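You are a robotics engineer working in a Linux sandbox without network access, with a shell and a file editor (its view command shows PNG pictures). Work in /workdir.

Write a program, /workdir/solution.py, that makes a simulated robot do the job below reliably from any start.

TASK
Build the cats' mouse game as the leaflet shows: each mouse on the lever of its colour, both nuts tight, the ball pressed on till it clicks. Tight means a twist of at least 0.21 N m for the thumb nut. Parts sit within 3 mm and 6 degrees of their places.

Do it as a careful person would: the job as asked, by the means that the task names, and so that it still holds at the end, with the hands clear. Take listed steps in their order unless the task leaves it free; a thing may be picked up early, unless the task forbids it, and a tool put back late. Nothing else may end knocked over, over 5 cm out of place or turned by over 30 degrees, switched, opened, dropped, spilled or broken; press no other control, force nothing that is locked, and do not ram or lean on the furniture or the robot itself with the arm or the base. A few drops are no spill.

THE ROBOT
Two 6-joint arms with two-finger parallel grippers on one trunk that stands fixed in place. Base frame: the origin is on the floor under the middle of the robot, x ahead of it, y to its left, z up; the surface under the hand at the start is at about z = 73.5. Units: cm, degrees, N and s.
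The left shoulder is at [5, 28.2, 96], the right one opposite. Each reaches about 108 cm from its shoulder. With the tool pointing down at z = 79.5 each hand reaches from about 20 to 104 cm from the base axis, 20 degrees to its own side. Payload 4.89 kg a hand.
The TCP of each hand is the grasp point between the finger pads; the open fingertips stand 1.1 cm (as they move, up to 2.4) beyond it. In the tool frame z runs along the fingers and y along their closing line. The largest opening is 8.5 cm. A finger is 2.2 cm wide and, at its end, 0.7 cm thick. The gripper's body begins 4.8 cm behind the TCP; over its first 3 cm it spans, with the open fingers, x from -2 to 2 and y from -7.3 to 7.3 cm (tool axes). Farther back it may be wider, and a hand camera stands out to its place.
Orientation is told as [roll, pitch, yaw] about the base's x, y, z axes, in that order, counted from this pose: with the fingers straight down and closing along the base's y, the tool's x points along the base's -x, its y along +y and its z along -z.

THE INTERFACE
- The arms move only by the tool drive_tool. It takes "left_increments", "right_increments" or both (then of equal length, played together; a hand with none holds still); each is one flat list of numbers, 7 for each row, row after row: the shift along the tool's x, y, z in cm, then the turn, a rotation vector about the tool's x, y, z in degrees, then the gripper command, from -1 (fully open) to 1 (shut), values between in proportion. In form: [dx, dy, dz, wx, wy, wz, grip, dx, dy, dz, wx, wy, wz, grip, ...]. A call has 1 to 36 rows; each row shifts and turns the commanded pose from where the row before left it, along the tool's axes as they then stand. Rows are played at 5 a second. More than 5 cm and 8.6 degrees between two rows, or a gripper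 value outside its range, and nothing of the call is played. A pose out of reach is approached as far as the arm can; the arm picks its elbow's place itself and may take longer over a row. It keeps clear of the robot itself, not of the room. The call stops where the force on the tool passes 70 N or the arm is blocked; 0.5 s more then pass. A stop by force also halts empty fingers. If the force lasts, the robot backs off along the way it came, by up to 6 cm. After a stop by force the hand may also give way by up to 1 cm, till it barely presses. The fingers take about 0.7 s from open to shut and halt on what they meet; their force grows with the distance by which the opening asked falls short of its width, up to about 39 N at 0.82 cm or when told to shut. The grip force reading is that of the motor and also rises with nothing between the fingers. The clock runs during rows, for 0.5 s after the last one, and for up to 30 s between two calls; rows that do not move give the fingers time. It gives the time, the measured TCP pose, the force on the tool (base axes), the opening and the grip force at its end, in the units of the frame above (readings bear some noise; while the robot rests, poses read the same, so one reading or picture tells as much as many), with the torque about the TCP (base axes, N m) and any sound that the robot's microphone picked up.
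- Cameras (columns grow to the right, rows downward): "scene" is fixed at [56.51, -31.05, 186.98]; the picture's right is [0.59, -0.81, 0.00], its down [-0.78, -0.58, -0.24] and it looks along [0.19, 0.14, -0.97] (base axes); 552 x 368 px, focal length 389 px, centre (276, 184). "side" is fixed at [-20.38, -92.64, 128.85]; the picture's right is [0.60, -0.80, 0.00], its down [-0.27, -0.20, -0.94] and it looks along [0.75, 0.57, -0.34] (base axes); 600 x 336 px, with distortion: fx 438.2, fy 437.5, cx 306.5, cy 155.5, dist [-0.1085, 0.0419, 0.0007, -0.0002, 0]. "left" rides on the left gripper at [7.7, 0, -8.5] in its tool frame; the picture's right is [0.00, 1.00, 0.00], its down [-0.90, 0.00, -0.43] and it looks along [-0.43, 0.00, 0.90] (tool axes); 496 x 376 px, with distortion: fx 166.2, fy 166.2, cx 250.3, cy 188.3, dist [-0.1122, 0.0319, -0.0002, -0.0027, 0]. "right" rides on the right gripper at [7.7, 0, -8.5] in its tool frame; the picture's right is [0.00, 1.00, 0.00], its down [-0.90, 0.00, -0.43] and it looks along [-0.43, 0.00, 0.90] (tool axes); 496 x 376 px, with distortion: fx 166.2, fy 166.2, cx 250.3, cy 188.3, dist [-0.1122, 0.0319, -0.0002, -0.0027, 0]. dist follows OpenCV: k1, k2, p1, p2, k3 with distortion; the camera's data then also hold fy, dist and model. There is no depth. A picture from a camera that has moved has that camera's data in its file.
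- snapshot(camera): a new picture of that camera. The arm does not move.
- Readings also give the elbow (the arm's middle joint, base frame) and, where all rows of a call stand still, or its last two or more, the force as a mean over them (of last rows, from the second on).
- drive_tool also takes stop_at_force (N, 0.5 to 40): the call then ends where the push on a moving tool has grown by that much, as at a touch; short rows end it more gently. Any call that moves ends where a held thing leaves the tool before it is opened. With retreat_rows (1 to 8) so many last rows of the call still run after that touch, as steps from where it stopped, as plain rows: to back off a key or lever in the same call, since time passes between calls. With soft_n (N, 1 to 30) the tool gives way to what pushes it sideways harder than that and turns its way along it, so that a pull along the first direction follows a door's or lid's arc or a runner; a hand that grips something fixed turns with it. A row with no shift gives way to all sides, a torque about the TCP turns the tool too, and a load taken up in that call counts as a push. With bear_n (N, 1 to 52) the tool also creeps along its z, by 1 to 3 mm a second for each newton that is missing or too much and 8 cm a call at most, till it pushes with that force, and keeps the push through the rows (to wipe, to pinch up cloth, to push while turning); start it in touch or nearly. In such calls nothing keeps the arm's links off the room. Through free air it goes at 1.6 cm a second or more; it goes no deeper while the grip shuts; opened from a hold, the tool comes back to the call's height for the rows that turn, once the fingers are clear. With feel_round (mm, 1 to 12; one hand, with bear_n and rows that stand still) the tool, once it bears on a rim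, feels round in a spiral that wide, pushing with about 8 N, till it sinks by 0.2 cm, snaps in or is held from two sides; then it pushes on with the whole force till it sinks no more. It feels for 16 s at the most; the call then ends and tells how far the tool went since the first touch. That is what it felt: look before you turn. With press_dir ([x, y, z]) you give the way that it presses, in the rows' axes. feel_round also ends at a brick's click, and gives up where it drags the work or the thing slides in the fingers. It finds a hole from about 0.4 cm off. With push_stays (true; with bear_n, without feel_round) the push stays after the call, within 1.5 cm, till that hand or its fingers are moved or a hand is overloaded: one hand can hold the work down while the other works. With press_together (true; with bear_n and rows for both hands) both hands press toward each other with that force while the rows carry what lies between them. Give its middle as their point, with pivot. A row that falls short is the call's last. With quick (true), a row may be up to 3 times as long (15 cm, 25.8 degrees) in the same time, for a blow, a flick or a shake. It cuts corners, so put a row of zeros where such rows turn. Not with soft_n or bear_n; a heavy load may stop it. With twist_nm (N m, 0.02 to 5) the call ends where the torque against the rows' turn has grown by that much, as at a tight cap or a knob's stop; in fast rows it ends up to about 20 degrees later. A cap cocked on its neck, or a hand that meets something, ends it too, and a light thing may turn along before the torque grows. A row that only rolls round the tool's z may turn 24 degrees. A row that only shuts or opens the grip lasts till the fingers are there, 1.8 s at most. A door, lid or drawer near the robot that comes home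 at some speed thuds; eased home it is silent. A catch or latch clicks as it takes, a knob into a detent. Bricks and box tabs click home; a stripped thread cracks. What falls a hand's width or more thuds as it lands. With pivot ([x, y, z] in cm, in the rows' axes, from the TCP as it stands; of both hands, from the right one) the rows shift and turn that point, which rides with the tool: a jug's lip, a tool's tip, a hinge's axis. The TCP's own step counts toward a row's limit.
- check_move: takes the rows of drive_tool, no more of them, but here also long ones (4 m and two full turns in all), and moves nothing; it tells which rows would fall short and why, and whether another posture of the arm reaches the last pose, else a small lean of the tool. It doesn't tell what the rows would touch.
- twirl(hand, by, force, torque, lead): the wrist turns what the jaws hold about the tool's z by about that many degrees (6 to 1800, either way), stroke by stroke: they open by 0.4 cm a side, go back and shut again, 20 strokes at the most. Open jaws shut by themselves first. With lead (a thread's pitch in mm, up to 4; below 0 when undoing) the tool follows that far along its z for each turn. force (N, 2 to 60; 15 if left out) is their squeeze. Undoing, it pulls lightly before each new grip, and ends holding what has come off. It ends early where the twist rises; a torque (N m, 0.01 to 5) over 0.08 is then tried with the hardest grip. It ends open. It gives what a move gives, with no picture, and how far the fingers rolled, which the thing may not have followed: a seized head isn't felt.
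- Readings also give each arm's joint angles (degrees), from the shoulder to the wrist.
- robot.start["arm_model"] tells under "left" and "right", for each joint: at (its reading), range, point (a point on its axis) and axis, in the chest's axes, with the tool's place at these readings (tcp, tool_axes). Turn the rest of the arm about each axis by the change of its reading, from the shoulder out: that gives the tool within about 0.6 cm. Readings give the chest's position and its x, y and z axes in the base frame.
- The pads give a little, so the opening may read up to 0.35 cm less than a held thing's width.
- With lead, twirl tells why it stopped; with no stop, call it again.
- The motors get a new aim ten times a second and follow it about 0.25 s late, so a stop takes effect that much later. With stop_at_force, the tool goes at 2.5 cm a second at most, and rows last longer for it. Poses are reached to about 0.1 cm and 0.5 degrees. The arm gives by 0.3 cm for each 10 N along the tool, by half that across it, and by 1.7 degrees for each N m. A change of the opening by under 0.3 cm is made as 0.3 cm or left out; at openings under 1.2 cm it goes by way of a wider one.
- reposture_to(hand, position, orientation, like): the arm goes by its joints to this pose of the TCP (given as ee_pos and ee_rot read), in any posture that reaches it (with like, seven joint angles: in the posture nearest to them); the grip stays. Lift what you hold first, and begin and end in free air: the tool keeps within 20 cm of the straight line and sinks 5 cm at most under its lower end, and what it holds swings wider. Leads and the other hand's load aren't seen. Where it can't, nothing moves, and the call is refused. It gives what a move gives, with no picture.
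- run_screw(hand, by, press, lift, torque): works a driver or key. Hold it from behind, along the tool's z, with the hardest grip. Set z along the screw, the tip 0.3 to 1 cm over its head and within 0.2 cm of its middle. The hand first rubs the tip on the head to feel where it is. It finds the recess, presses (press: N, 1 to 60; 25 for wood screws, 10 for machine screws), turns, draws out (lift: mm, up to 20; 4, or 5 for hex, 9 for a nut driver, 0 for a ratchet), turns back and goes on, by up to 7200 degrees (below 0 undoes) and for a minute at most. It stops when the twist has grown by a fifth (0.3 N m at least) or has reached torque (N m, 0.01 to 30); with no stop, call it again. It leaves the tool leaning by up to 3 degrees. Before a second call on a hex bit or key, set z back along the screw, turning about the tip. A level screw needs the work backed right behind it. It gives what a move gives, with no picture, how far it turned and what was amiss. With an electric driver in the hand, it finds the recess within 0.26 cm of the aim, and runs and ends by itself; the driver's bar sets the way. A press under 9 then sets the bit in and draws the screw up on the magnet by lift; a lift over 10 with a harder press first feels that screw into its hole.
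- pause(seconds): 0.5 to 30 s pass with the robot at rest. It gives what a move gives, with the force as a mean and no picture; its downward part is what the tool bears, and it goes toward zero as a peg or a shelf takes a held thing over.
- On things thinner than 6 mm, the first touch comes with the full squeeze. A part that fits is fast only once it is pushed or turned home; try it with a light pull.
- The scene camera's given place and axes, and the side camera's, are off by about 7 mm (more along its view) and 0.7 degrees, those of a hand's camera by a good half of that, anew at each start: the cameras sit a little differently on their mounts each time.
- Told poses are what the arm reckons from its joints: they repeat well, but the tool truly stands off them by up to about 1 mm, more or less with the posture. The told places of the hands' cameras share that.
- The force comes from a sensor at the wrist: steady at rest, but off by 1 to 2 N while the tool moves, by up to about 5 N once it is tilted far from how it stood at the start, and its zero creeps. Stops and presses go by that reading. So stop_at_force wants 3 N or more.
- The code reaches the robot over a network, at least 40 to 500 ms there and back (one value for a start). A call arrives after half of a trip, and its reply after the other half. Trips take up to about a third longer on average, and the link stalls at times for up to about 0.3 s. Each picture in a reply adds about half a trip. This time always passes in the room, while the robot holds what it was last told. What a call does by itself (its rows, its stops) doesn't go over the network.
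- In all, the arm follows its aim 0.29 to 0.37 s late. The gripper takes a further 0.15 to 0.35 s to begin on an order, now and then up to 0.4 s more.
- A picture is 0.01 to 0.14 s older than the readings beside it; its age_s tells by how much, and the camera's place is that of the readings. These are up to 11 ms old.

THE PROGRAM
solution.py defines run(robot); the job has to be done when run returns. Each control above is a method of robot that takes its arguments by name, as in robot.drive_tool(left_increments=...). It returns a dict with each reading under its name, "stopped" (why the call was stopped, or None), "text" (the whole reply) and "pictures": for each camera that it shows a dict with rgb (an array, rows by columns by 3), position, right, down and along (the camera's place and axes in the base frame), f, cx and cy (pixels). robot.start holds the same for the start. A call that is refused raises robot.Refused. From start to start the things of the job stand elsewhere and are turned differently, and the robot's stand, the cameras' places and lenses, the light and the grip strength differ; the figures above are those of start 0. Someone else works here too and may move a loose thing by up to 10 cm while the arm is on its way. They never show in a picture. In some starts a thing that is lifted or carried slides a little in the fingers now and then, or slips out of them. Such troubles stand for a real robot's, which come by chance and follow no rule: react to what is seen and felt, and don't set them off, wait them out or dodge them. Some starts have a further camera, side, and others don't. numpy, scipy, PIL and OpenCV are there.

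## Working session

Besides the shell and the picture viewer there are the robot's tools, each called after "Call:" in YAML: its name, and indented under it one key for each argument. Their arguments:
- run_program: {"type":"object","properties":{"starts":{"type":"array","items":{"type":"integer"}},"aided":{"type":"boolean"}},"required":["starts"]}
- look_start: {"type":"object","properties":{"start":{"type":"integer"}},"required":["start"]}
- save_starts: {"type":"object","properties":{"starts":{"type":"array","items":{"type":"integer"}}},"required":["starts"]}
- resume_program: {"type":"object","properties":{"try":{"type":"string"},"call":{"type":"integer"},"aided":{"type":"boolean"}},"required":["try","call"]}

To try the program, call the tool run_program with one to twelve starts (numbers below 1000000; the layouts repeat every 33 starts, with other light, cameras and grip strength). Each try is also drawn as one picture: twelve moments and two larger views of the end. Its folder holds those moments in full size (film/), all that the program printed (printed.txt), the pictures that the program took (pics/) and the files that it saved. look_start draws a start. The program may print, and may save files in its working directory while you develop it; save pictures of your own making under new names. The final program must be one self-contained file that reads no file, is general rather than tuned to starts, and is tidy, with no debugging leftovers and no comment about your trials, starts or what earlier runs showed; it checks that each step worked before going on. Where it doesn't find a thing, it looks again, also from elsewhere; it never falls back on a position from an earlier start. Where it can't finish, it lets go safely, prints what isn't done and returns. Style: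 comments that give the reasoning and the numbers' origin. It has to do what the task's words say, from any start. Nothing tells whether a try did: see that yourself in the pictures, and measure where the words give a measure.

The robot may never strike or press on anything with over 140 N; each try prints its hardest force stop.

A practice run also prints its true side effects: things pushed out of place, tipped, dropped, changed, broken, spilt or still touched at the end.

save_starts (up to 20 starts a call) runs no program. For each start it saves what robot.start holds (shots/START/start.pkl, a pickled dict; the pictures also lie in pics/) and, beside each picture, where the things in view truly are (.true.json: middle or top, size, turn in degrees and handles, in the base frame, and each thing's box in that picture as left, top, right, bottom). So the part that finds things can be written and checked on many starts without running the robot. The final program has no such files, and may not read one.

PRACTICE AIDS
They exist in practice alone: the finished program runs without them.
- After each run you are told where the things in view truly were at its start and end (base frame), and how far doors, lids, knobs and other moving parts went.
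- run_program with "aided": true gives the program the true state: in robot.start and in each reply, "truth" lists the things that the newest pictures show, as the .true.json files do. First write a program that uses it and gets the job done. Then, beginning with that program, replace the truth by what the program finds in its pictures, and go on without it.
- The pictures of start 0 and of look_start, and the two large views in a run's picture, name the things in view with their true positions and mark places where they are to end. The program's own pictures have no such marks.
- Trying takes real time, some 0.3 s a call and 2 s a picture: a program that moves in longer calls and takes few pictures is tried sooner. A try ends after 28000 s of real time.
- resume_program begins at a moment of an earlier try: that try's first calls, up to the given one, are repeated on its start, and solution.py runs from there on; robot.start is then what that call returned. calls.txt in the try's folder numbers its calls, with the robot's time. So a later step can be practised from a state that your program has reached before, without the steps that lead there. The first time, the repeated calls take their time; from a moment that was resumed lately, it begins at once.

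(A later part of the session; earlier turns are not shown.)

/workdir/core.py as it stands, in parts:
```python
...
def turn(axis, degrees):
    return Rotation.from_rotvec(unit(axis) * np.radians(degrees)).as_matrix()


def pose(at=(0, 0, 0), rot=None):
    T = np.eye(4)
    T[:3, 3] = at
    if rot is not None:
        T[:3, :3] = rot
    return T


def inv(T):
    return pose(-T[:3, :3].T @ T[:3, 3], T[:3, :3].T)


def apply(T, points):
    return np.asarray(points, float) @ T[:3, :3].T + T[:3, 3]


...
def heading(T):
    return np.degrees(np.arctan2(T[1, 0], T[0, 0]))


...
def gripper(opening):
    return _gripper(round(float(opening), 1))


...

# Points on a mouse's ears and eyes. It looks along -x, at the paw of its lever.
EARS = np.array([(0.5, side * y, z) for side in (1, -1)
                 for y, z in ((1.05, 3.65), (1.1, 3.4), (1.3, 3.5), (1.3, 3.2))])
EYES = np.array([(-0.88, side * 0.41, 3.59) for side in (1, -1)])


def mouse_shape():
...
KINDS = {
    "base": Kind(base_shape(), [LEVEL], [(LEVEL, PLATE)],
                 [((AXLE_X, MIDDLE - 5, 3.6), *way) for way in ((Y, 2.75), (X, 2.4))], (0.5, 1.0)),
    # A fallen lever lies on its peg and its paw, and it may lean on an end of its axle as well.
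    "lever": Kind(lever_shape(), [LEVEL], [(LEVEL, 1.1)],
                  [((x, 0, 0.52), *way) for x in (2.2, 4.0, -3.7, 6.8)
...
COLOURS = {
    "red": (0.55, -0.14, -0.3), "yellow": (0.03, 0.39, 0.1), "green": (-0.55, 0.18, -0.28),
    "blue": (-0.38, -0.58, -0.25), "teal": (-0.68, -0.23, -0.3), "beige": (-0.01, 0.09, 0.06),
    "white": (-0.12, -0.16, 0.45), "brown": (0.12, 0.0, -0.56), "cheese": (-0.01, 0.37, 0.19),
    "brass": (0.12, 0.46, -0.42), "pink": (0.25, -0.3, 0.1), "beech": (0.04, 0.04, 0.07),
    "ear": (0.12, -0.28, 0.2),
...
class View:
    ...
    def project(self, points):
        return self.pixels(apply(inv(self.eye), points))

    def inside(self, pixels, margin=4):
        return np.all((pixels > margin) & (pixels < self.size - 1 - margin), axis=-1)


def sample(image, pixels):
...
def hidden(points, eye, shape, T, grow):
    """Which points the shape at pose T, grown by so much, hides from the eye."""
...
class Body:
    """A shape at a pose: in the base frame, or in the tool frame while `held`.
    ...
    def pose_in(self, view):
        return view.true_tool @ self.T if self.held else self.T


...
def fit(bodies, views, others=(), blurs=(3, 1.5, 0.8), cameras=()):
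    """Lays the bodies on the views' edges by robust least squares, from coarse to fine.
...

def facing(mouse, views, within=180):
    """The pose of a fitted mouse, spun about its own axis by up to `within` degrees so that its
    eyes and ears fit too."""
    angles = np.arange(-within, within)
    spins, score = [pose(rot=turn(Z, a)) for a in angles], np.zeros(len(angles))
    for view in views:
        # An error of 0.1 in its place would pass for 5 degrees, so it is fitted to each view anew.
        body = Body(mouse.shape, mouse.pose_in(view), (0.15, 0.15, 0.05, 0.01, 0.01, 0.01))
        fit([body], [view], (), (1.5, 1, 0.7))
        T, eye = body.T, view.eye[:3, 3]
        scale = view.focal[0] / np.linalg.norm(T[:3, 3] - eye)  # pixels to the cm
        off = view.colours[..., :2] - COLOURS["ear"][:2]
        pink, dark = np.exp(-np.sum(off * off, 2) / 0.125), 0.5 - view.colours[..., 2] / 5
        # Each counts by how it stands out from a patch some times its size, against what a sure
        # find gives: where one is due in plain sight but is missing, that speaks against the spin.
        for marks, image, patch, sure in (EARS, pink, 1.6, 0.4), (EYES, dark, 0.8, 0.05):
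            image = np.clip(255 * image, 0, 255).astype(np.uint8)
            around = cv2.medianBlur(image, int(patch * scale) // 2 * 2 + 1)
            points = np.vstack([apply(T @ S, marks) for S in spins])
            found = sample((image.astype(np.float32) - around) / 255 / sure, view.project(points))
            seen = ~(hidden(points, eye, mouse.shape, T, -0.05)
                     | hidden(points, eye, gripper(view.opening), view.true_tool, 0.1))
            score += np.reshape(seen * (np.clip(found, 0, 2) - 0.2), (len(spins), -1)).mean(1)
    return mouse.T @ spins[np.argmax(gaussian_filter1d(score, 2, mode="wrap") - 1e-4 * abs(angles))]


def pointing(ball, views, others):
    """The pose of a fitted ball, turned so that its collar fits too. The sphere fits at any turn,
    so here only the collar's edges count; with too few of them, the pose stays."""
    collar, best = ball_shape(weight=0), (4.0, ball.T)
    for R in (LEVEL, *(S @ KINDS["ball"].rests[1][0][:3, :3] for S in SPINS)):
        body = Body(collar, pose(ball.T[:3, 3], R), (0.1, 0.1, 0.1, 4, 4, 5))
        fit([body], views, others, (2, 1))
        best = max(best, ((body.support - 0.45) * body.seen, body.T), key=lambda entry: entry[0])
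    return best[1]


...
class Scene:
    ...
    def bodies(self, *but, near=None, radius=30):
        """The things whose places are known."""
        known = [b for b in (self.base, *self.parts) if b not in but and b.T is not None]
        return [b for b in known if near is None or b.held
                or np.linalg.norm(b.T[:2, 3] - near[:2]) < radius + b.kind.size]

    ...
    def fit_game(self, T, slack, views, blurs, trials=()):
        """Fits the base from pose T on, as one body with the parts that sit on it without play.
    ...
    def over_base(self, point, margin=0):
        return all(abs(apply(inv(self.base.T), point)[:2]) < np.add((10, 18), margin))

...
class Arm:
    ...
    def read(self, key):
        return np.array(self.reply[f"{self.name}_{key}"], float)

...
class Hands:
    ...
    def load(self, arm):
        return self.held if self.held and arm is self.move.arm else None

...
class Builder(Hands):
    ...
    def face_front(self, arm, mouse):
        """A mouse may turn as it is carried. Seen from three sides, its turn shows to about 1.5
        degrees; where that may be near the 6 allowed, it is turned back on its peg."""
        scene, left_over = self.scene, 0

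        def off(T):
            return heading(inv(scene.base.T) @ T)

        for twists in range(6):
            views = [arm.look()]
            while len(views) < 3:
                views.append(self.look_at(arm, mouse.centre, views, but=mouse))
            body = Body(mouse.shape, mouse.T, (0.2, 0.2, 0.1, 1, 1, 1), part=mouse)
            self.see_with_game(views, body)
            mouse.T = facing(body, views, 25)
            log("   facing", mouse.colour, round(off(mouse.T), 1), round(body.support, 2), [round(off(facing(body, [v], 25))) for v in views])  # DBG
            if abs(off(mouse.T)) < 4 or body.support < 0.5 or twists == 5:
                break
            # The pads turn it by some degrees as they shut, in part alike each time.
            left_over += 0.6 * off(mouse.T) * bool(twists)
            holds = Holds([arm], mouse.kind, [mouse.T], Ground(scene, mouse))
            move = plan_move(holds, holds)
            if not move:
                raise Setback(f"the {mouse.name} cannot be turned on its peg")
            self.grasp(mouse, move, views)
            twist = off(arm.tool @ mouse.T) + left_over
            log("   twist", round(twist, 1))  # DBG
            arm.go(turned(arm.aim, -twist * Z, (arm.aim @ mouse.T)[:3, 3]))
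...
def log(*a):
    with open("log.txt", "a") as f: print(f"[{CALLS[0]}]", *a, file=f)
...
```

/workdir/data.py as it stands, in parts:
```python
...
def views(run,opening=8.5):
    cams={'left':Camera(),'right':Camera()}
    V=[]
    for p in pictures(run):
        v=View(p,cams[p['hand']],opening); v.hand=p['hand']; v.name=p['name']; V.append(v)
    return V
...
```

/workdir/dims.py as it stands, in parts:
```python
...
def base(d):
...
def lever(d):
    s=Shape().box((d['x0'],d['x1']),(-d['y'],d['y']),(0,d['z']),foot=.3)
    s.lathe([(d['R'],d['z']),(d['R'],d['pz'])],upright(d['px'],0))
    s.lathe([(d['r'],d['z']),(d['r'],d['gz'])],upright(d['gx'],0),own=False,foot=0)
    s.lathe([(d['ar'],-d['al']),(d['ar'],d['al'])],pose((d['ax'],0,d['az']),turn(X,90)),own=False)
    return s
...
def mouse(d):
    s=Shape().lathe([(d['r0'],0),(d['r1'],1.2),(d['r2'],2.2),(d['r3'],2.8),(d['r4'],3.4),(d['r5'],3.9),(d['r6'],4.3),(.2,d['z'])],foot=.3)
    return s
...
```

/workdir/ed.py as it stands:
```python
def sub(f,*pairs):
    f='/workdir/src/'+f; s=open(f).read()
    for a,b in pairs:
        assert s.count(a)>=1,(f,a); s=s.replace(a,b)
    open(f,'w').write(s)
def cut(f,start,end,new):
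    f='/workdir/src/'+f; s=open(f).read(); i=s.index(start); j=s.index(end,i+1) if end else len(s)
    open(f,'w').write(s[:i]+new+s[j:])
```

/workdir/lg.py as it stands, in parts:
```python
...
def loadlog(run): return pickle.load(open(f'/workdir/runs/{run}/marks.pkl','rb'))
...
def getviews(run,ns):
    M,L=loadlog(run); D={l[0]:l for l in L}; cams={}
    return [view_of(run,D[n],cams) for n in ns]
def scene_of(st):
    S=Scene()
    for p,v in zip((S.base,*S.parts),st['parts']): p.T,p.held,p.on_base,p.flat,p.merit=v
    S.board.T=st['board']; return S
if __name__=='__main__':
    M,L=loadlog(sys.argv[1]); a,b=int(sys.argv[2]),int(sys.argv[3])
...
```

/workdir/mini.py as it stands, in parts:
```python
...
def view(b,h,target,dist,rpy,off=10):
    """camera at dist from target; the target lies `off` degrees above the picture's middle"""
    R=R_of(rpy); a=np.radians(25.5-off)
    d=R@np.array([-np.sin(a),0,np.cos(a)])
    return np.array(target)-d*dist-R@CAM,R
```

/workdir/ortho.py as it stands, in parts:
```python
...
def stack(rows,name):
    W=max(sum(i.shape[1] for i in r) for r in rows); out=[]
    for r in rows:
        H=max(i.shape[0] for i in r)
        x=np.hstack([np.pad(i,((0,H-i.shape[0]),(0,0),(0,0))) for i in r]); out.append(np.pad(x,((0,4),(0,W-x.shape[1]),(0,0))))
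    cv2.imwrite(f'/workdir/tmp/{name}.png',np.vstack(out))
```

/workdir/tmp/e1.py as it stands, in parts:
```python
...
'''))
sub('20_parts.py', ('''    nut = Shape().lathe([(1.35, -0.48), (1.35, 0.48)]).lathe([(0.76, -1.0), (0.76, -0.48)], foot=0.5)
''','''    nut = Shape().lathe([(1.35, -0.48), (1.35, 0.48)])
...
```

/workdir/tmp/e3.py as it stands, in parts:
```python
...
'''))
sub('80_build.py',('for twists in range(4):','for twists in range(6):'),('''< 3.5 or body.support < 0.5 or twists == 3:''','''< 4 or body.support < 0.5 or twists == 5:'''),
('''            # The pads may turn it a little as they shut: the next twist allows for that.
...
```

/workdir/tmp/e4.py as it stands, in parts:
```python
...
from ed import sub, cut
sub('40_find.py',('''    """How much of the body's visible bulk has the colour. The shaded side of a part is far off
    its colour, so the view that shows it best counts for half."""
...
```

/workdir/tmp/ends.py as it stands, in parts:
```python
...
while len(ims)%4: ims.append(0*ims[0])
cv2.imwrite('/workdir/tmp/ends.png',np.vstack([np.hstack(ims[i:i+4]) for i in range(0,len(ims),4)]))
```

```bash
cd /workdir; ls tmp/v*.py; cat tmp/v7.py 2>/dev/null | head -60; nproc; free -g | head -2; sed -n 60,135p src/30_vision.py
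```

```text
tmp/v1.py
tmp/v2.py
tmp/v3.py
tmp/v4.py
tmp/v5.py
tmp/v6.py
tmp/v7.py
tmp/v8.py
tmp/v9.py
import sys,glob,re; sys.path.insert(0,'/workdir')
from lg import *
data=pickle.load(open('tmp/facedata.pkl','rb')); cases=[]
for run,ns,col,val,tr,yaw in data:
    V=getviews(run,ns); st=V[-1].state; S=scene_of(st); S.built[:]=[S.parts[k] for k in st['built']]
    m=[p for p in S.parts if p.name==col+' mouse'][0]
    body=Body(m.shape,m.T,(0.2,0.2,0.1,1,1,1),part=m)
    game=S.fit_game(S.base.T,(0.3,0.3,0.08,0.2,0.2,1),V,(4,2,1,0.6),[body])
    T=body.T@pose(rot=turn(Z,tr-heading(inv(game.T)@body.T)))
    for v in V: v.state=None; v.truth=None
    cases.append((run,col,val,tr,T,V))
pickle.dump(cases,open('tmp/facecases.pkl','wb'))
2
               total        used        free      shared  buff/cache   available
Mem:               3           0           3           0           0           3

    @property
    def eye(self):
        return self.true_tool @ self.mount @ self.camera.offset

    def pixels(self, local):
        """Pixels of points given in the camera's frame."""
        k1, k2, p1, p2, k3 = self.dist
        flat = np.clip(local[..., :2] / np.maximum(local[..., 2:], 0.5), -3, 3)
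        x, y = flat[..., 0], flat[..., 1]
        r2 = x * x + y * y
        gain = 1 + r2 * (k1 + r2 * (k2 + r2 * k3))
        bent = np.stack([x * gain + 2 * p1 * x * y + p2 * (r2 + 2 * x * x),
                         y * gain + p1 * (r2 + 2 * y * y) + 2 * p2 * x * y], -1)
        return bent * self.focal + self.centre

    def project(self, points):
        return self.pixels(apply(inv(self.eye), points))

    def inside(self, pixels, margin=4):
        return np.all((pixels > margin) & (pixels < self.size - 1 - margin), axis=-1)


def sample(image, pixels):
    flat = np.asarray(pixels, np.float32).reshape(-1, 2)
    rows = np.pad(flat, ((0, -len(flat) % 256), (0, 0))).reshape(-1, 256, 2)
    if not len(rows):
        return np.zeros(pixels.shape[:-1] + image.shape[2:], np.float32)
    values = cv2.remap(image, rows, None, cv2.INTER_LINEAR, borderMode=cv2.BORDER_REPLICATE)
    return values.reshape(-1, *image.shape[2:])[:len(flat)].reshape(
        pixels.shape[:-1] + image.shape[2:])


def hidden(points, eye, shape, T, grow):
    """Which points the shape at pose T, grown by so much, hides from the eye."""
    points, eye = apply(inv(T), points), apply(inv(T), eye)
    sight = eye - points
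    length = np.maximum(np.sum(sight * sight, 1), 1e-9)
    result = np.zeros(len(points), bool)
    for planes, middle, radius in shape.solids:
        nearest = np.clip(np.sum((middle - points) * sight, 1) / length, 0, 1)
        miss = points + nearest[:, None] * sight - middle
        k = np.flatnonzero((np.sum(miss * miss, 1) < (radius + max(grow, 0)) ** 2) & ~result)
        if len(k):
            height = points[k] @ planes[:, :3].T + planes[:, 3] - grow
            rate = sight[k] @ planes[:, :3].T + 1e-12
            cut = -height / rate
            enter = np.maximum(np.where(rate < 0, cut, 0).max(1), 0)
            result[k] = enter < np.minimum(np.where(rate > 0, cut, 1).min(1), 1)
    return result


class Body:
    """A shape at a pose: in the base frame, or in the tool frame while `held`.

    slack is how far off the pose may be: along x, y, z (cm), then about them (degrees).
    """

    def __init__(self, shape, T, slack=(1, 1, 1, 10, 10, 10), held=False, part=None):
        self.shape, self.T, self.slack, self.held = shape, T, np.array(slack, float), held
        self.part = part  # the part that this is a trial of
        self.support, self.seen = 0.0, 0

    def pose_in(self, view):
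        return view.true_tool @ self.T if self.held else self.T


def outline(body, view, others):
    """The body's edge points that the view can see: rows of point and tangent (in the body's
    frame), weight, and 1 or -1 where the body's colour ends on the tangent's one or other side."""
    T = body.pose_in(view)
    eye = view.eye[:3, 3]
    own_eye = apply(inv(T), eye)
    edges, skin = body.shape.edges, body.shape.skin
    sight = unit(own_eye - edges[:, :3])
    first, second = np.sum(edges[:, 6:9] * sight, 1), np.sum(edges[:, 9:12] * sight, 1)
```

```bash
cd /workdir; cat tmp/v9.py | head -70; cat > tmp/fc1.py <<'EOF'
# small cache: crops round each mouse
import sys; sys.path.insert(0,'/workdir')
from lg import *
cases=pickle.load(open('tmp/facecases.pkl','rb')); out=[]
def small(v,T):
    b=Body(KINDS['mouse'].shape,T,(0.15,0.15,0.05,.01,.01,.01)); fit([b],[v],(),(1.5,1,.7))
    c=v.project(apply(b.T,(0,0,3.2))); x,y=np.maximum((c-60).astype(int),0)
    v.colours=v.colours[y:y+120,x:x+120].copy(); v.rgb=v.rgb[y:y+120,x:x+120].copy(); v.centre=v.centre-(x,y); v.tones=v.clear=None
    return v,b.T
for run,col,val,tr,T,V in cases: out.append((run,col,val,tr,T,[small(v,T) for v in V]))
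del cases
run='053_start107'; M,L=loadlog(run); D={l[0]:l for l in L}
import re
for line in open(f'runs/{run}/log.txt'):
    m=re.match(r'\[(\d+)\] facing (\S+) abs (\S+) true (\S+)',line)
    if not m: continue
    n=int(m[1]); ns=[k for k in range(n-6,n) if k in D and D[k][1]=='snapshot'][-3:]
    V=getviews(run,ns); st=V[-1].state; S=scene_of(st); S.built[:]=[S.parts[k] for k in st['built']]
    mo=[p for p in S.parts if p.name=='red mouse'][0]
    body=Body(mo.shape,mo.T,(0.2,0.2,0.1,1,1,1),part=mo)
    game=S.fit_game(S.base.T,(0.3,0.3,0.08,0.2,0.2,1),V,(4,2,1,0.6),[body])
    tr=float(m[4])+89
    T=body.T@pose(rot=turn(Z,tr-heading(inv(game.T)@body.T)))
    for v in V: v.state=None; v.truth=None
    print(ns,tr,m[2],round(heading(game.T),2))
    out.append((run,'red',float(m[2]),tr,T,[small(v,T) for v in V]))
pickle.dump(out,open('tmp/facesmall.pkl','wb')); print(len(out))
EOF
python3 tmp/fc1.py; ls -la tmp/facesmall.pkl
```

```text
import sys,re; sys.path.insert(0,'/workdir')
from lg import *
from s9 import sviews
run=sys.argv[1]; txt=open(f'runs/{run}/log.txt').read()
M,L=loadlog(run); st=M[min(M)]
ups={}
for blk in txt.split('===== step ')[1:]:
    n=re.findall(r'\[(\d+)\]    line up',blk)
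    if n: ups.setdefault(blk.split("'")[1],int(n[-1]))
for k in (.98,.99,1,1.01):
    V=sviews(run); S=scene_of(st)
    for v in V: v.focal=v.focal*k
    S.calibrate(V); near=[v for v in V if abs(v.eye[1,3]-S.base.T[1,3])<34]
    tr=fit([S.base],near,(),(.8,),dict.fromkeys(v.camera for v in near)); r=[t.residuals(.8)[:2] for t in tr]; g,w=map(np.concatenate,zip(*r))
    out=[]
    for name,n in ups.items():
        v=getviews(run,[n])[0]; v.focal=v.focal*k; v.camera=V[0].camera if v.hand=='left' else V[7].camera
        S2=scene_of(v.state); p=[p for p in S2.parts if p.held][0]; b=Body(p.shape,p.T,(.5,.5,.5,1,1,1),True); fit([b],[v],(),(2,1,.7))
        out.append(f"{name}{v.hand[0]} {(b.T-p.T)[:3,3]}")
    print(k,f'rms {np.sqrt(np.average(g*g,weights=w)):.4f} sup {S.base.support:.3f} viewerr {np.std([v.error for v in near],0)}',V[0].camera.error,V[7].camera.error,'\n    ',*out)
[223, 225, 227] 0.0 -2.1 0.04
[243, 245, 247] 5.0 2.9 0.0
[263, 265, 267] -2.0 -4.7 0.04
[283, 285, 287] -7.0 -8.9 -0.03
[303, 305, 307] 2.0 0.5 0.06
[323, 325, 327] -2.0 -2.9 0.14
[343, 345, 347] 5.0 4.9 0.18
[363, 365, 367] -10.0 -11.0 0.3
[383, 385, 387] 1.0 -0.2 0.26
[403, 405, 407] 8.0 7.1 0.26
[423, 425, 427] 2.0 1.2 0.4
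[443, 445, 447] -3.0 -3.8 0.36
64
-rw-r--r-- 1 agent agent 41691196 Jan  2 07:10 tmp/facesmall.pkl
```

```bash
cd /workdir; cat > tmp/fc2.py <<'EOF'
import sys; sys.path.insert(0,'/workdir')
from lg import *
from scipy.special import logsumexp
from scipy.ndimage import gaussian_filter
cases=pickle.load(open('tmp/facesmall.pkl','rb'))
shape=KINDS['mouse'].shape
angles=np.arange(-25,25.1,0.5); spins=np.array([pose(rot=turn(Z,a)) for a in angles])
SH=np.arange(-0.15,0.151,0.025)
def maps(view,T,marks,kind,patch,sure,blur=0):
    eye=view.eye[:3,3]; scale=view.focal[0]/np.linalg.norm(T[:3,3]-eye)
    off=view.colours[...,:2]-COLOURS['ear'][:2]
    image=np.exp(-np.sum(off*off,2)/0.125) if kind=='pink' else 0.5-view.colours[...,2]/5
    image=np.clip(255*image,0,255).astype(np.uint8)
    around=cv2.medianBlur(image,int(patch*scale)//2*2+1)
    im=(image.astype(np.float32)-around)/255/sure
    if blur: im=cv2.GaussianBlur(im,(0,0),blur)
    points=np.vstack([apply(T@S,marks) for S in spins])
    seen=~(hidden(points,eye,shape,T,-0.05)|hidden(points,eye,gripper(view.opening),view.true_tool,0.1))
    if marks is NOSE: seen[:]=True
    px=view.project(points)[:,None,None]+np.stack(np.meshgrid(SH,SH,indexing='ij'),-1)*scale
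    found=sample(im,px)
    return found.reshape(len(spins),-1,len(SH),len(SH)),seen.reshape(len(spins),-1)
NOSE=np.array([[0,0,4.6]])
if __name__=='__main__':
    data=[]
    for run,col,val,tr,T,V in cases:
        data.append([[maps(v,Tv,*a) for a in ((EARS,'pink',1.6,.4),(EYES,'dark',.8,.05),(NOSE,'dark',1.2,.05))] for v,Tv in V])
    pickle.dump(data,open('tmp/facemaps.pkl','wb'))
EOF
python3 tmp/fc2.py; cat > tmp/fc3.py <<'EOF'
import sys; sys.path.insert(0,'/workdir'); sys.path.insert(0,'/workdir/tmp')
from fc2 import *
data=pickle.load(open('tmp/facemaps.pkl','rb'))
def est(case,we,wy,wn,sx,sy,cap=2,temp=0.05,sm=4):
    tot=0
    for ears,eyes,nose in case:
        s=0
        for (f,seen),w,c in ((ears,we,2),(eyes,wy,cap),(nose,wn,99)):
            s=s+w*(seen[...,None,None]*(np.clip(f,0,c)-0.2)).mean(1)
        s=s-0.5*temp*((SH[:,None]/sx)**2+(SH[None]/sy)**2)
        tot=tot+temp*logsumexp(s/temp,axis=(1,2))
    return angles[np.argmax(gaussian_filter1d(tot,sm,mode='nearest'))]
def rep(*a,**k):
    e=np.array([est(c,*a,**k) for c in data]); 
    print(a,k,f'all: bias {e[:52].mean():.2f} sd {e[:52].std():.2f} max {abs(e[:52]).max():.1f} | 107: {e[52:].mean():.2f} {e[52:].std():.2f}')
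    return e
if __name__=='__main__':
    rep(1,1,0,1e-3,1e-3); rep(1,0,0,1e-3,1e-3); rep(0,1,0,1e-3,1e-3)
    for s in .02,.05:
        for w in (1,1,0),(1,1,.3),(0,1,.5),(1,0,.3),(2,1,.3):
            for cap in 2,9: rep(*w,s,s,cap=cap)
    for j in 1,2:
        print(np.percentile([v[j][0][50].max((1,2))[v[j][1][50]].mean() for c in data for v in c if v[j][1][50].any()],[5,25,50,75,95]))
EOF
python3 tmp/fc3.py
```

```text
(1, 1, 0, 0.001, 0.001) {} all: bias -0.60 sd 1.23 max 3.5 | 107: -1.46 0.59
(1, 0, 0, 0.001, 0.001) {} all: bias -0.28 sd 0.93 max 2.0 | 107: 0.92 2.08
(0, 1, 0, 0.001, 0.001) {} all: bias -0.88 sd 1.87 max 5.5 | 107: -2.25 1.11
(1, 1, 0, 0.02, 0.02) {'cap': 2} all: bias -0.58 sd 1.11 max 3.0 | 107: -1.17 0.42
(1, 1, 0, 0.02, 0.02) {'cap': 9} all: bias -0.72 sd 0.92 max 2.5 | 107: -1.29 0.48
(1, 1, 0.3, 0.02, 0.02) {'cap': 2} all: bias -0.23 sd 0.94 max 2.0 | 107: -0.75 0.38
(1, 1, 0.3, 0.02, 0.02) {'cap': 9} all: bias -0.24 sd 0.79 max 2.0 | 107: -0.71 0.43
(0, 1, 0.5, 0.02, 0.02) {'cap': 2} all: bias 0.45 sd 1.33 max 4.5 | 107: -0.62 0.71
(0, 1, 0.5, 0.02, 0.02) {'cap': 9} all: bias 0.37 sd 0.95 max 3.0 | 107: -0.58 0.53
(1, 0, 0.3, 0.02, 0.02) {'cap': 2} all: bias -0.38 sd 0.98 max 2.5 | 107: 0.83 2.10
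(1, 0, 0.3, 0.02, 0.02) {'cap': 9} all: bias -0.38 sd 0.98 max 2.5 | 107: 0.83 2.10
(2, 1, 0.3, 0.02, 0.02) {'cap': 2} all: bias -0.33 sd 0.84 max 2.0 | 107: -0.42 0.53
(2, 1, 0.3, 0.02, 0.02) {'cap': 9} all: bias -0.35 sd 0.77 max 2.0 | 107: -0.50 0.50
(1, 1, 0, 0.05, 0.05) {'cap': 2} all: bias -0.55 sd 0.97 max 2.5 | 107: -0.96 0.78
(1, 1, 0, 0.05, 0.05) {'cap': 9} all: bias -0.61 sd 0.94 max 2.5 | 107: -1.04 1.03
(1, 1, 0.3, 0.05, 0.05) {'cap': 2} all: bias 0.18 sd 0.81 max 2.0 | 107: -0.04 0.63
(1, 1, 0.3, 0.05, 0.05) {'cap': 9} all: bias 0.33 sd 0.86 max 2.5 | 107: -0.12 0.46
(0, 1, 0.5, 0.05, 0.05) {'cap': 2} all: bias 1.48 sd 1.34 max 5.5 | 107: 0.46 1.23
(0, 1, 0.5, 0.05, 0.05) {'cap': 9} all: bias 1.36 sd 1.21 max 4.0 | 107: 0.50 1.19
(1, 0, 0.3, 0.05, 0.05) {'cap': 2} all: bias -0.57 sd 1.13 max 2.5 | 107: 0.58 2.37
(1, 0, 0.3, 0.05, 0.05) {'cap': 9} all: bias -0.57 sd 1.13 max 2.5 | 107: 0.58 2.37
(2, 1, 0.3, 0.05, 0.05) {'cap': 2} all: bias -0.11 sd 0.78 max 2.0 | 107: 0.08 0.57
(2, 1, 0.3, 0.05, 0.05) {'cap': 9} all: bias -0.03 sd 0.77 max 1.5 | 107: 0.00 0.54
[0.85 1.53 1.97 2.71 4.54]
[1.55 2.83 4.28 5.25 6.65]
```

```bash
cd /workdir; cat > tmp/fc4.py <<'EOF'
# small cache of mice standing on the table, as seen before they are taken
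import sys,glob,re; sys.path.insert(0,'/workdir')
from lg import *
out=[]
def small(v,T):
    b=Body(KINDS['mouse'].shape,T,(0.15,0.15,0.05,.01,.01,.01)); fit([b],[v],(),(1.5,1,.7))
    c=v.project(apply(b.T,(0,0,3.2))); x,y=np.maximum((c-70).astype(int),0)
    v.colours=v.colours[y:y+140,x:x+140].copy(); v.rgb=v.rgb[y:y+140,x:x+140].copy(); v.centre=v.centre-(x,y); v.tones=v.clear=v.state=v.truth=None
    return v,b.T
for run in sorted(glob.glob('runs/051_*')+glob.glob('runs/04[012]_*')+glob.glob('runs/038_*')):
    run=run[5:]
    try: M,L=loadlog(run); txt=open(f'runs/{run}/log.txt').read()
    except Exception as e: continue
    D={l[0]:l for l in L}
    for m in re.finditer(r'\[(\d+)\] take (\w+ mouse) (\w+)',txt):
        n=int(m[1]); name=m[2]
        if n not in D or D[n][1]!='snapshot' or not D[n][3].get('truth'): continue
        try:
            st=D[n][3]['state']; S=scene_of(st); S.built[:]=[S.parts[k] for k in st['built']]
            mo=[p for p in S.parts if p.name==name][0]
            t=[t for t in D[n][3]['truth'] if t['name']==name]
            if not t or mo.lean>5 or S.over_base(mo.centre): continue
            ns=[k for k in range(n-12,n+1) if k in D and D[k][1]=='snapshot' and D[k][2]['camera']==m[3]]
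            V=[v for v in getviews(run,ns) if v.inside(v.project(mo.centre),30) and np.linalg.norm(v.eye[:3,3]-mo.centre)<22][-3:]
            body=Body(mo.shape,mo.T,(0.3,0.3,0.3,4,4,4)); fit([body],V,(),(2,1.2,.8))
            T=body.T@pose(rot=turn(Z,t[0]['yaw']+90-heading(body.T)))
            out.append((run,name,0,0,T,[small(v,T) for v in V])); print(run,name,len(V),round(body.support,2),flush=True)
        except Exception as e: print(run,n,'ERR',e)
pickle.dump(out,open('tmp/facetable.pkl','wb')); print(len(out))
EOF
python3 tmp/fc4.py | tail -25
```

```text
051_start104 blue mouse 2 0.82
051_start104 blue mouse 1 0.95
051_start105 red mouse 1 0.85
051_start105 yellow mouse 1 0.96
051_start105 green mouse 3 0.86
051_start105 blue mouse 1 0.91
051_start106 red mouse 3 0.85
051_start106 red mouse 2 0.83
051_start106 yellow mouse 1 0.92
051_start106 green mouse 3 0.81
051_start106 blue mouse 1 0.95
051_start107 red mouse 2 0.88
051_start107 yellow mouse 2 0.92
051_start107 green mouse 3 0.86
051_start107 blue mouse 2 0.84
051_start108 red mouse 3 0.87
051_start108 yellow mouse 2 0.81
051_start108 green mouse 1 0.82
051_start108 blue mouse 2 0.83
051_start99 red mouse 3 0.81
051_start99 yellow mouse 2 0.91
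051_start99 green mouse 3 0.85
051_start99 blue mouse 1 0.88
051_start99 blue mouse 2 0.95
110
```

```bash
cd /workdir; cat > tmp/fc5.py <<'EOF'
import sys,time; sys.path.insert(0,'/workdir')
from lg import *
peg=pickle.load(open('tmp/facesmall.pkl','rb')); table=pickle.load(open('tmp/facetable.pkl','rb'))
shape=KINDS['mouse'].shape
NOSE=np.array([[0,0,4.6]])
def prep(V,within,grid):
    angles=np.arange(-within,within); spins=np.array([pose(rot=turn(Z,a)) for a in angles]); out=[]
    shifts=np.stack(np.meshgrid(grid,grid),-1).reshape(-1,2)
    for view,T in V:
        eye=view.eye[:3,3]; scale=view.focal[0]/np.linalg.norm(T[:3,3]-eye)
        off=view.colours[...,:2]-COLOURS['ear'][:2]
        pink,dark=np.exp(-np.sum(off*off,2)/0.125),0.5-view.colours[...,2]/5; row=[]
        for marks,image,patch,sure in (EARS,pink,1.6,.4),(EYES,dark,.8,.05),(NOSE,dark,1.2,.05):
            image=np.clip(255*image,0,255).astype(np.uint8)
            around=cv2.medianBlur(image,int(patch*scale)//2*2+1)
            points=np.vstack([apply(T@S,marks) for S in spins])
            found=sample((image.astype(np.float32)-around)/255/sure,view.project(points)[:,None]+scale*shifts)
            seen=~(hidden(points,eye,shape,T,-0.05)|hidden(points,eye,gripper(view.opening),view.true_tool,0.1))
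            if marks is NOSE: seen[:]=True
            row.append((found.reshape(len(spins),-1,len(shifts)).astype(np.float16),seen.reshape(len(spins),-1,1)))
        out.append(row)
    return angles,shifts,out
def est(p,w,caps,pen,sm=2):
    angles,shifts,out=p; tot=0
    for row in out:
        s=-pen*np.sum(shifts**2,1)
        for (f,seen),wt,c in zip(row,w,caps): s=s+wt*(seen*(np.clip(f.astype(np.float32),0,c)-0.2)).mean(1)
        tot=tot+s.max(1)
    return angles[np.argmax(gaussian_filter1d(tot,sm,mode='wrap')-1e-4*abs(angles))]
grid=np.arange(-3,4)*0.03
P=[prep(c[5],25,grid) for c in peg]; Q=[prep(c[5],180,grid) for c in table]
nv=np.array([len(c[5]) for c in table])
def rep(*a):
    e=np.array([est(p,*a) for p in P]); q=np.array([est(p,*a) for p in Q]); g=abs(q)<15
    print(a,f'peg {e[:52].mean():.2f}±{e[:52].std():.2f} max {abs(e).max()} 107 {e[52:].mean():.2f}±{e[52:].std():.2f} | table bad {list(zip(q[~g].tolist(),nv[~g].tolist()))}',*(f'n{k}: {q[g&(nv==k)].mean():.2f}±{q[g&(nv==k)].std():.2f} max {abs(q[g&(nv==k)]).max()}' for k in (1,2,3)),flush=True)
rep((1,1,0),(2,2,9),1e4)
for pen in 5,10,25:
    for w in (2,1,.3),(1,1,.3),(2,1,.5),(1.5,1,.2):
        for caps in (2,2,9),(2,4,9): rep(w,caps,pen)
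EOF
python3 tmp/fc5.py
```

```text
((1, 1, 0), (2, 2, 9), 10000.0) peg -0.63±1.18 max 3 107 -1.50±0.50 | table bad [(-63, 1)] n1: -0.32±1.69 max 4 n2: -0.76±2.11 max 8 n3: -0.46±1.26 max 4
((2, 1, 0.3), (2, 2, 9), 5) peg -0.19±0.79 max 2 107 -0.08±0.64 | table bad [(-62, 1)] n1: 0.53±1.76 max 4 n2: -0.24±1.31 max 4 n3: -0.03±1.15 max 4
((2, 1, 0.3), (2, 4, 9), 5) peg -0.04±0.81 max 2 107 -0.08±0.64 | table bad [(-63, 1)] n1: 0.11±1.25 max 2 n2: -0.19±1.30 max 4 n3: -0.03±1.09 max 4
((1, 1, 0.3), (2, 2, 9), 5) peg 0.10±0.90 max 2 107 -0.25±0.60 | table bad [(-63, 1)] n1: 0.42±1.82 max 4 n2: -0.10±1.51 max 4 n3: 0.00±1.38 max 5
((1, 1, 0.3), (2, 4, 9), 5) peg 0.10±0.84 max 2 107 -0.08±0.49 | table bad [(-63, 1)] n1: -0.05±1.73 max 3 n2: 0.05±1.56 max 4 n3: 0.00±1.27 max 4
((2, 1, 0.5), (2, 2, 9), 5) peg -0.02±0.87 max 2 107 0.08±0.76 | table bad [(-62, 1)] n1: 0.74±1.68 max 4 n2: -0.19±1.30 max 4 n3: 0.17±1.20 max 4
((2, 1, 0.5), (2, 4, 9), 5) peg 0.08±0.76 max 2 107 0.08±0.49 | table bad [(-63, 1)] n1: 0.53±1.53 max 3 n2: 0.14±1.46 max 4 n3: 0.17±1.08 max 4
((1.5, 1, 0.2), (2, 2, 9), 5) peg -0.25±0.90 max 2 107 -0.08±0.64 | table bad [(-63, 1)] n1: 0.05±1.82 max 4 n2: -0.33±1.32 max 4 n3: -0.20±1.20 max 4
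((1.5, 1, 0.2), (2, 4, 9), 5) peg -0.08±0.90 max 2 107 -0.17±0.69 | table bad [(-63, 1)] n1: -0.21±1.24 max 2 n2: -0.29±1.31 max 4 n3: -0.19±1.09 max 3
((2, 1, 0.3), (2, 2, 9), 10) peg -0.25±0.85 max 2 107 -0.08±0.64 | table bad [(-62, 1)] n1: 0.21±1.88 max 4 n2: -0.19±1.30 max 4 n3: -0.09±1.11 max 4
((2, 1, 0.3), (2, 4, 9), 10) peg -0.06±0.84 max 2 107 -0.17±0.69 | table bad [(-62, 1)] n1: 0.00±1.30 max 2 n2: -0.19±1.30 max 4 n3: -0.06±1.05 max 3
((1, 1, 0.3), (2, 2, 9), 10) peg 0.08±0.90 max 2 107 -0.25±0.60 | table bad [(-63, 1)] n1: 0.05±1.82 max 4 n2: -0.05±1.50 max 4 n3: 0.00±1.37 max 5
((1, 1, 0.3), (2, 4, 9), 10) peg 0.12±0.82 max 2 107 -0.17±0.55 | table bad [(-63, 1)] n1: -0.11±1.52 max 3 n2: 0.00±1.57 max 4 n3: -0.04±1.24 max 4
((2, 1, 0.5), (2, 2, 9), 10) peg -0.04±0.81 max 2 107 -0.08±0.64 | table bad [(-62, 1)] n1: 0.68±1.69 max 4 n2: -0.14±1.28 max 4 n3: 0.12±1.16 max 4
((2, 1, 0.5), (2, 4, 9), 10) peg 0.08±0.76 max 2 107 0.08±0.49 | table bad [(-62, 1)] n1: 0.47±1.46 max 3 n2: 0.10±1.44 max 4 n3: 0.16±1.04 max 4
((1.5, 1, 0.2), (2, 2, 9), 10) peg -0.25±0.90 max 2 107 -0.08±0.64 | table bad [(-62, 1)] n1: -0.05±1.70 max 3 n2: -0.38±1.36 max 4 n3: -0.22±1.08 max 3
((1.5, 1, 0.2), (2, 4, 9), 10) peg -0.15±0.91 max 2 107 -0.25±0.60 | table bad [(-63, 1)] n1: -0.16±1.35 max 2 n2: -0.29±1.31 max 4 n3: -0.22±1.06 max 3
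((2, 1, 0.3), (2, 2, 9), 25) peg -0.23±0.82 max 2 107 -0.08±0.64 | table bad [(-62, 1)] n1: 0.11±1.68 max 3 n2: -0.24±1.41 max 4 n3: -0.14±1.03 max 3
((2, 1, 0.3), (2, 4, 9), 25) peg -0.17±0.85 max 2 107 -0.25±0.60 | table bad [(-62, 1)] n1: 0.00±1.26 max 2 n2: -0.14±1.36 max 4 n3: -0.16±1.02 max 3
((1, 1, 0.3), (2, 2, 9), 25) peg -0.06±0.84 max 2 107 -0.17±0.55 | table bad [(-63, 1)] n1: -0.11±1.68 max 3 n2: -0.24±1.66 max 5 n3: -0.12±1.28 max 4
((1, 1, 0.3), (2, 4, 9), 25) peg -0.02±0.80 max 2 107 -0.42±0.49 | table bad [(-63, 1)] n1: -0.21±1.47 max 3 n2: -0.10±1.57 max 4 n3: -0.14±1.15 max 3
((2, 1, 0.5), (2, 2, 9), 25) peg -0.08±0.80 max 2 107 -0.08±0.64 | table bad [(-62, 1)] n1: 0.16±1.78 max 4 n2: -0.24±1.31 max 4 n3: 0.12±1.16 max 4
((2, 1, 0.5), (2, 4, 9), 25) peg 0.00±0.78 max 2 107 0.00±0.58 | table bad [(-62, 1)] n1: 0.11±1.37 max 2 n2: -0.05±1.40 max 4 n3: 0.09±1.07 max 4
((1.5, 1, 0.2), (2, 2, 9), 25) peg -0.23±0.89 max 2 107 -0.42±0.64 | table bad [(-63, 1)] n1: -0.11±1.62 max 3 n2: -0.38±1.46 max 4 n3: -0.25±1.08 max 3
((1.5, 1, 0.2), (2, 4, 9), 25) peg -0.19±0.83 max 2 107 -0.33±0.62 | table bad [(-62, 1)] n1: -0.26±1.25 max 2 n2: -0.33±1.46 max 4 n3: -0.26±1.06 max 3
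```

```bash
cd /workdir; python3 - <<'EOF'
from ed import *
cut('40_find.py','def facing(','def pointing(','''def facing(mouse, views, within=180):
    """The pose of a fitted mouse, spun about its own axis by up to `within` degrees so that its
    ears, eyes and nose fit too."""
    angles = np.arange(-within, within)
    spins, score = [pose(rot=turn(Z, a)) for a in angles], np.zeros(len(angles))
    # An error of 0.1 in its place would pass for 5 degrees. So it is fitted to each view anew, and
    # as shading still puts its outline off a little, the marks may shift together in the picture.
    shifts = 0.03 * np.mgrid[-3:4, -3:4].reshape(2, -1).T
    for view in views:
        body = Body(mouse.shape, mouse.pose_in(view), (0.15, 0.15, 0.05, 0.01, 0.01, 0.01))
        fit([body], [view], (), (1.5, 1, 0.7))
        T, eye, match = body.T, view.eye[:3, 3], -25 * np.sum(shifts ** 2, 1)
        scale = view.focal[0] / np.linalg.norm(T[:3, 3] - eye)  # pixels to the cm
        off = view.colours[..., :2] - COLOURS["ear"][:2]
        pink, dark = np.exp(-np.sum(off * off, 2) / 0.125), 0.5 - view.colours[..., 2] / 5
        # Each counts by how it stands out from a patch some times its size, against what a faint
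        # find gives: where one is due in plain sight but is missing, that speaks against the spin.
        for marks, depth, image, patch, faint in ((EARS, 0.05, pink, 1.6, 0.2),
                                                  (EYES, 0.05, dark, 0.8, 0.05),
                                                  (NOSE, 0.25, dark, 1.2, 0.1)):
            image = np.clip(255 * image, 0, 255).astype(np.uint8)
            around = cv2.medianBlur(image, int(patch * scale) // 2 * 2 + 1)
            points = np.vstack([apply(T @ S, marks) for S in spins])
            found = sample((image.astype(np.float32) - around) / 255 / faint,
                           view.project(points)[:, None] + scale * shifts)
            seen = ~(hidden(points, eye, mouse.shape, T, -depth)
                     | hidden(points, eye, gripper(view.opening), view.true_tool, 0.1))
            found = seen[:, None] * (np.clip(found, 0, 4) - 0.3)
            match = match + found.reshape(len(spins), len(marks), -1).mean(1)
        score += match.max(1)
    return mouse.T @ spins[np.argmax(gaussian_filter1d(score, 2, mode="wrap") - 1e-4 * abs(angles))]


''')
sub('20_parts.py',("# Points on a mouse's ears and eyes. It looks along -x, at the paw of its lever.","# Points in a mouse's ears, eyes and nose. It looks along -x, at the paw of its lever."),
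 ("EYES = np.array([(-0.88, side * 0.41, 3.59) for side in (1, -1)])\n","EYES = np.array([(-0.88, side * 0.41, 3.59) for side in (1, -1)])\nNOSE = np.array([(0, 0, 4.6)])\n"))
sub('80_build.py',('''Seen from three sides, its turn shows to about 1.5
        degrees; where that may be near the 6 allowed, it is turned back on its peg."""''','''Seen from three sides, its turn shows to about one
        degree; where it is off by half of the 6 allowed, it is turned back on its peg."""'''),
 ("for twists in range(6):","for twists in range(8):"),
 ("if abs(off(mouse.T)) < 4 or body.support < 0.5 or twists == 5:","if abs(off(mouse.T)) < 3 or body.support < 0.5 or twists == 7:"),
 ("            # The pads turn it by some degrees as they shut, in part alike each time.\n            left_over += 0.6 *","            # The pad that touches first rolls it by some degrees, in part alike each time.\n            left_over += 0.5 *"))
EOF
./build.sh; cat > tmp/fc6.py <<'EOF'
import sys,time; sys.path.insert(0,'/workdir')
from lg import *
import core
peg=pickle.load(open('tmp/facesmall.pkl','rb')); table=pickle.load(open('tmp/facetable.pkl','rb'))
def fake(bodies,views,*a): bodies[0].T=views[0].fitted
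core.fit=fake
def err(c,within):
    for v,T in c[5]: v.fitted=T
    F=facing(Body(KINDS['mouse'].shape,c[4]),[v for v,_ in c[5]],within); return round(heading(inv(c[4])@F))
t=time.time(); e=np.array([err(c,25) for c in peg]); print(e,e.mean(),e.std(),time.time()-t)
t=time.time(); q=np.array([err(c,180) for c in table]); g=abs(q)<15; print(q,q[g].mean(),q[g].std(),time.time()-t, [table[k][:2] for k in np.flatnonzero(~g)])
EOF
python3 tmp/fc6.py
```

```text
[ 1  1  0 -1 -1 -1  0  0  1  0 -1  0  0  0  0  2 -1  0 -1  0  0 -1  1  0  0  1 -1  1  0  1  0 -1 -1 -1  0 -1  0  0 -1 -1 -1  1  0  1  0  0  1  0  1  1  1  1  0  0  0 -1  0  0  0  0 -1  0  1  1] 0.015625 0.7601847534481339 0.7858633995056152
[ -2  -1   1   1   1   2   1   0  -2   2   0   0  -4  -1   0   0   0   1   0   0   2   0   0   1   0  -1  -1   0   2   0   0   1   1   1   0  -1   1   1   1  -1   0   1  -1   0   0   2   0  -1  -1   0   0   1  -1   1
   4   0  -1  -2  -1   1   0  -2   0   0   0  -1  -1  -1   0   1   0  -1   0   1   0 -62   0   0   0   0   2   0   0   2   2   0  -1  -2   2   0  -1  -1  -1   0   0   0  -2   0   1   0  -3   0   1  -2  -1   2   2   1
   1   1] 0.06422018348623854 1.1984334526831506 3.964907169342041 [('051_start102', 'red mouse')]
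```

```bash
cd /workdir; cat >> tmp/fc6.py <<'EOF'
e=np.array([err(c,180) for c in peg]); print(e,e.mean(),e.std())
c=[c for c in table if c[:2]==('051_start102','red mouse')]
ims=[]
for k in c:
    for v,T in k[5]:
        im=cv2.resize(v.rgb,None,fx=3,fy=3,interpolation=cv2.INTER_CUBIC).copy()
        for P in (EARS,EYES,NOSE):
            for p in v.project(apply(T,P)): cv2.circle(im,tuple(np.round((p+.5)*3-.5).astype(int)),1,(0,255,255),-1)
        ims.append(cv2.resize(im,(420,420)))
cv2.imwrite('tmp/mice.png',np.hstack(ims)[:,:,::-1])
EOF
python3 tmp/fc6.py | tail -2; grep -n "red mouse" runs/051_start102/log.txt | cut -c1-160
```

```text
   1   1] 0.06422018348623854 1.1984334526831506 4.207418918609619 [('051_start102', 'red mouse')]
[ 1  1  0 -1 -1 -1  0  0  1  0 -1  0  0  0  0  2 -1  0 -1  0  0 -1  1  0  0  1 -1  1  0  1  0 -1 -1 -1  0 -1  0  0 -1 -1 -1  1  0  1  0  0  1  0  1  1  1  1  0  0  0 -1  0  0  0  0 -1  0  1  1] 0.015625 0.7601847534481339
70:[223] holds red mouse [ 64.02 -20.38  75.75] [-16.54  -7.04   1.3 ] merit 0.71 lean 0 flat True
71:[223] plan red mouse [ 64.02 -20.38  75.75] merit 0.71 lean 0 flat True 3.0
72:[226] take red mouse right angles [ 0.02 -9.92 60.  ] shift [-0.   -0.01 -0.02] 1.0deg merit 0.83
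```

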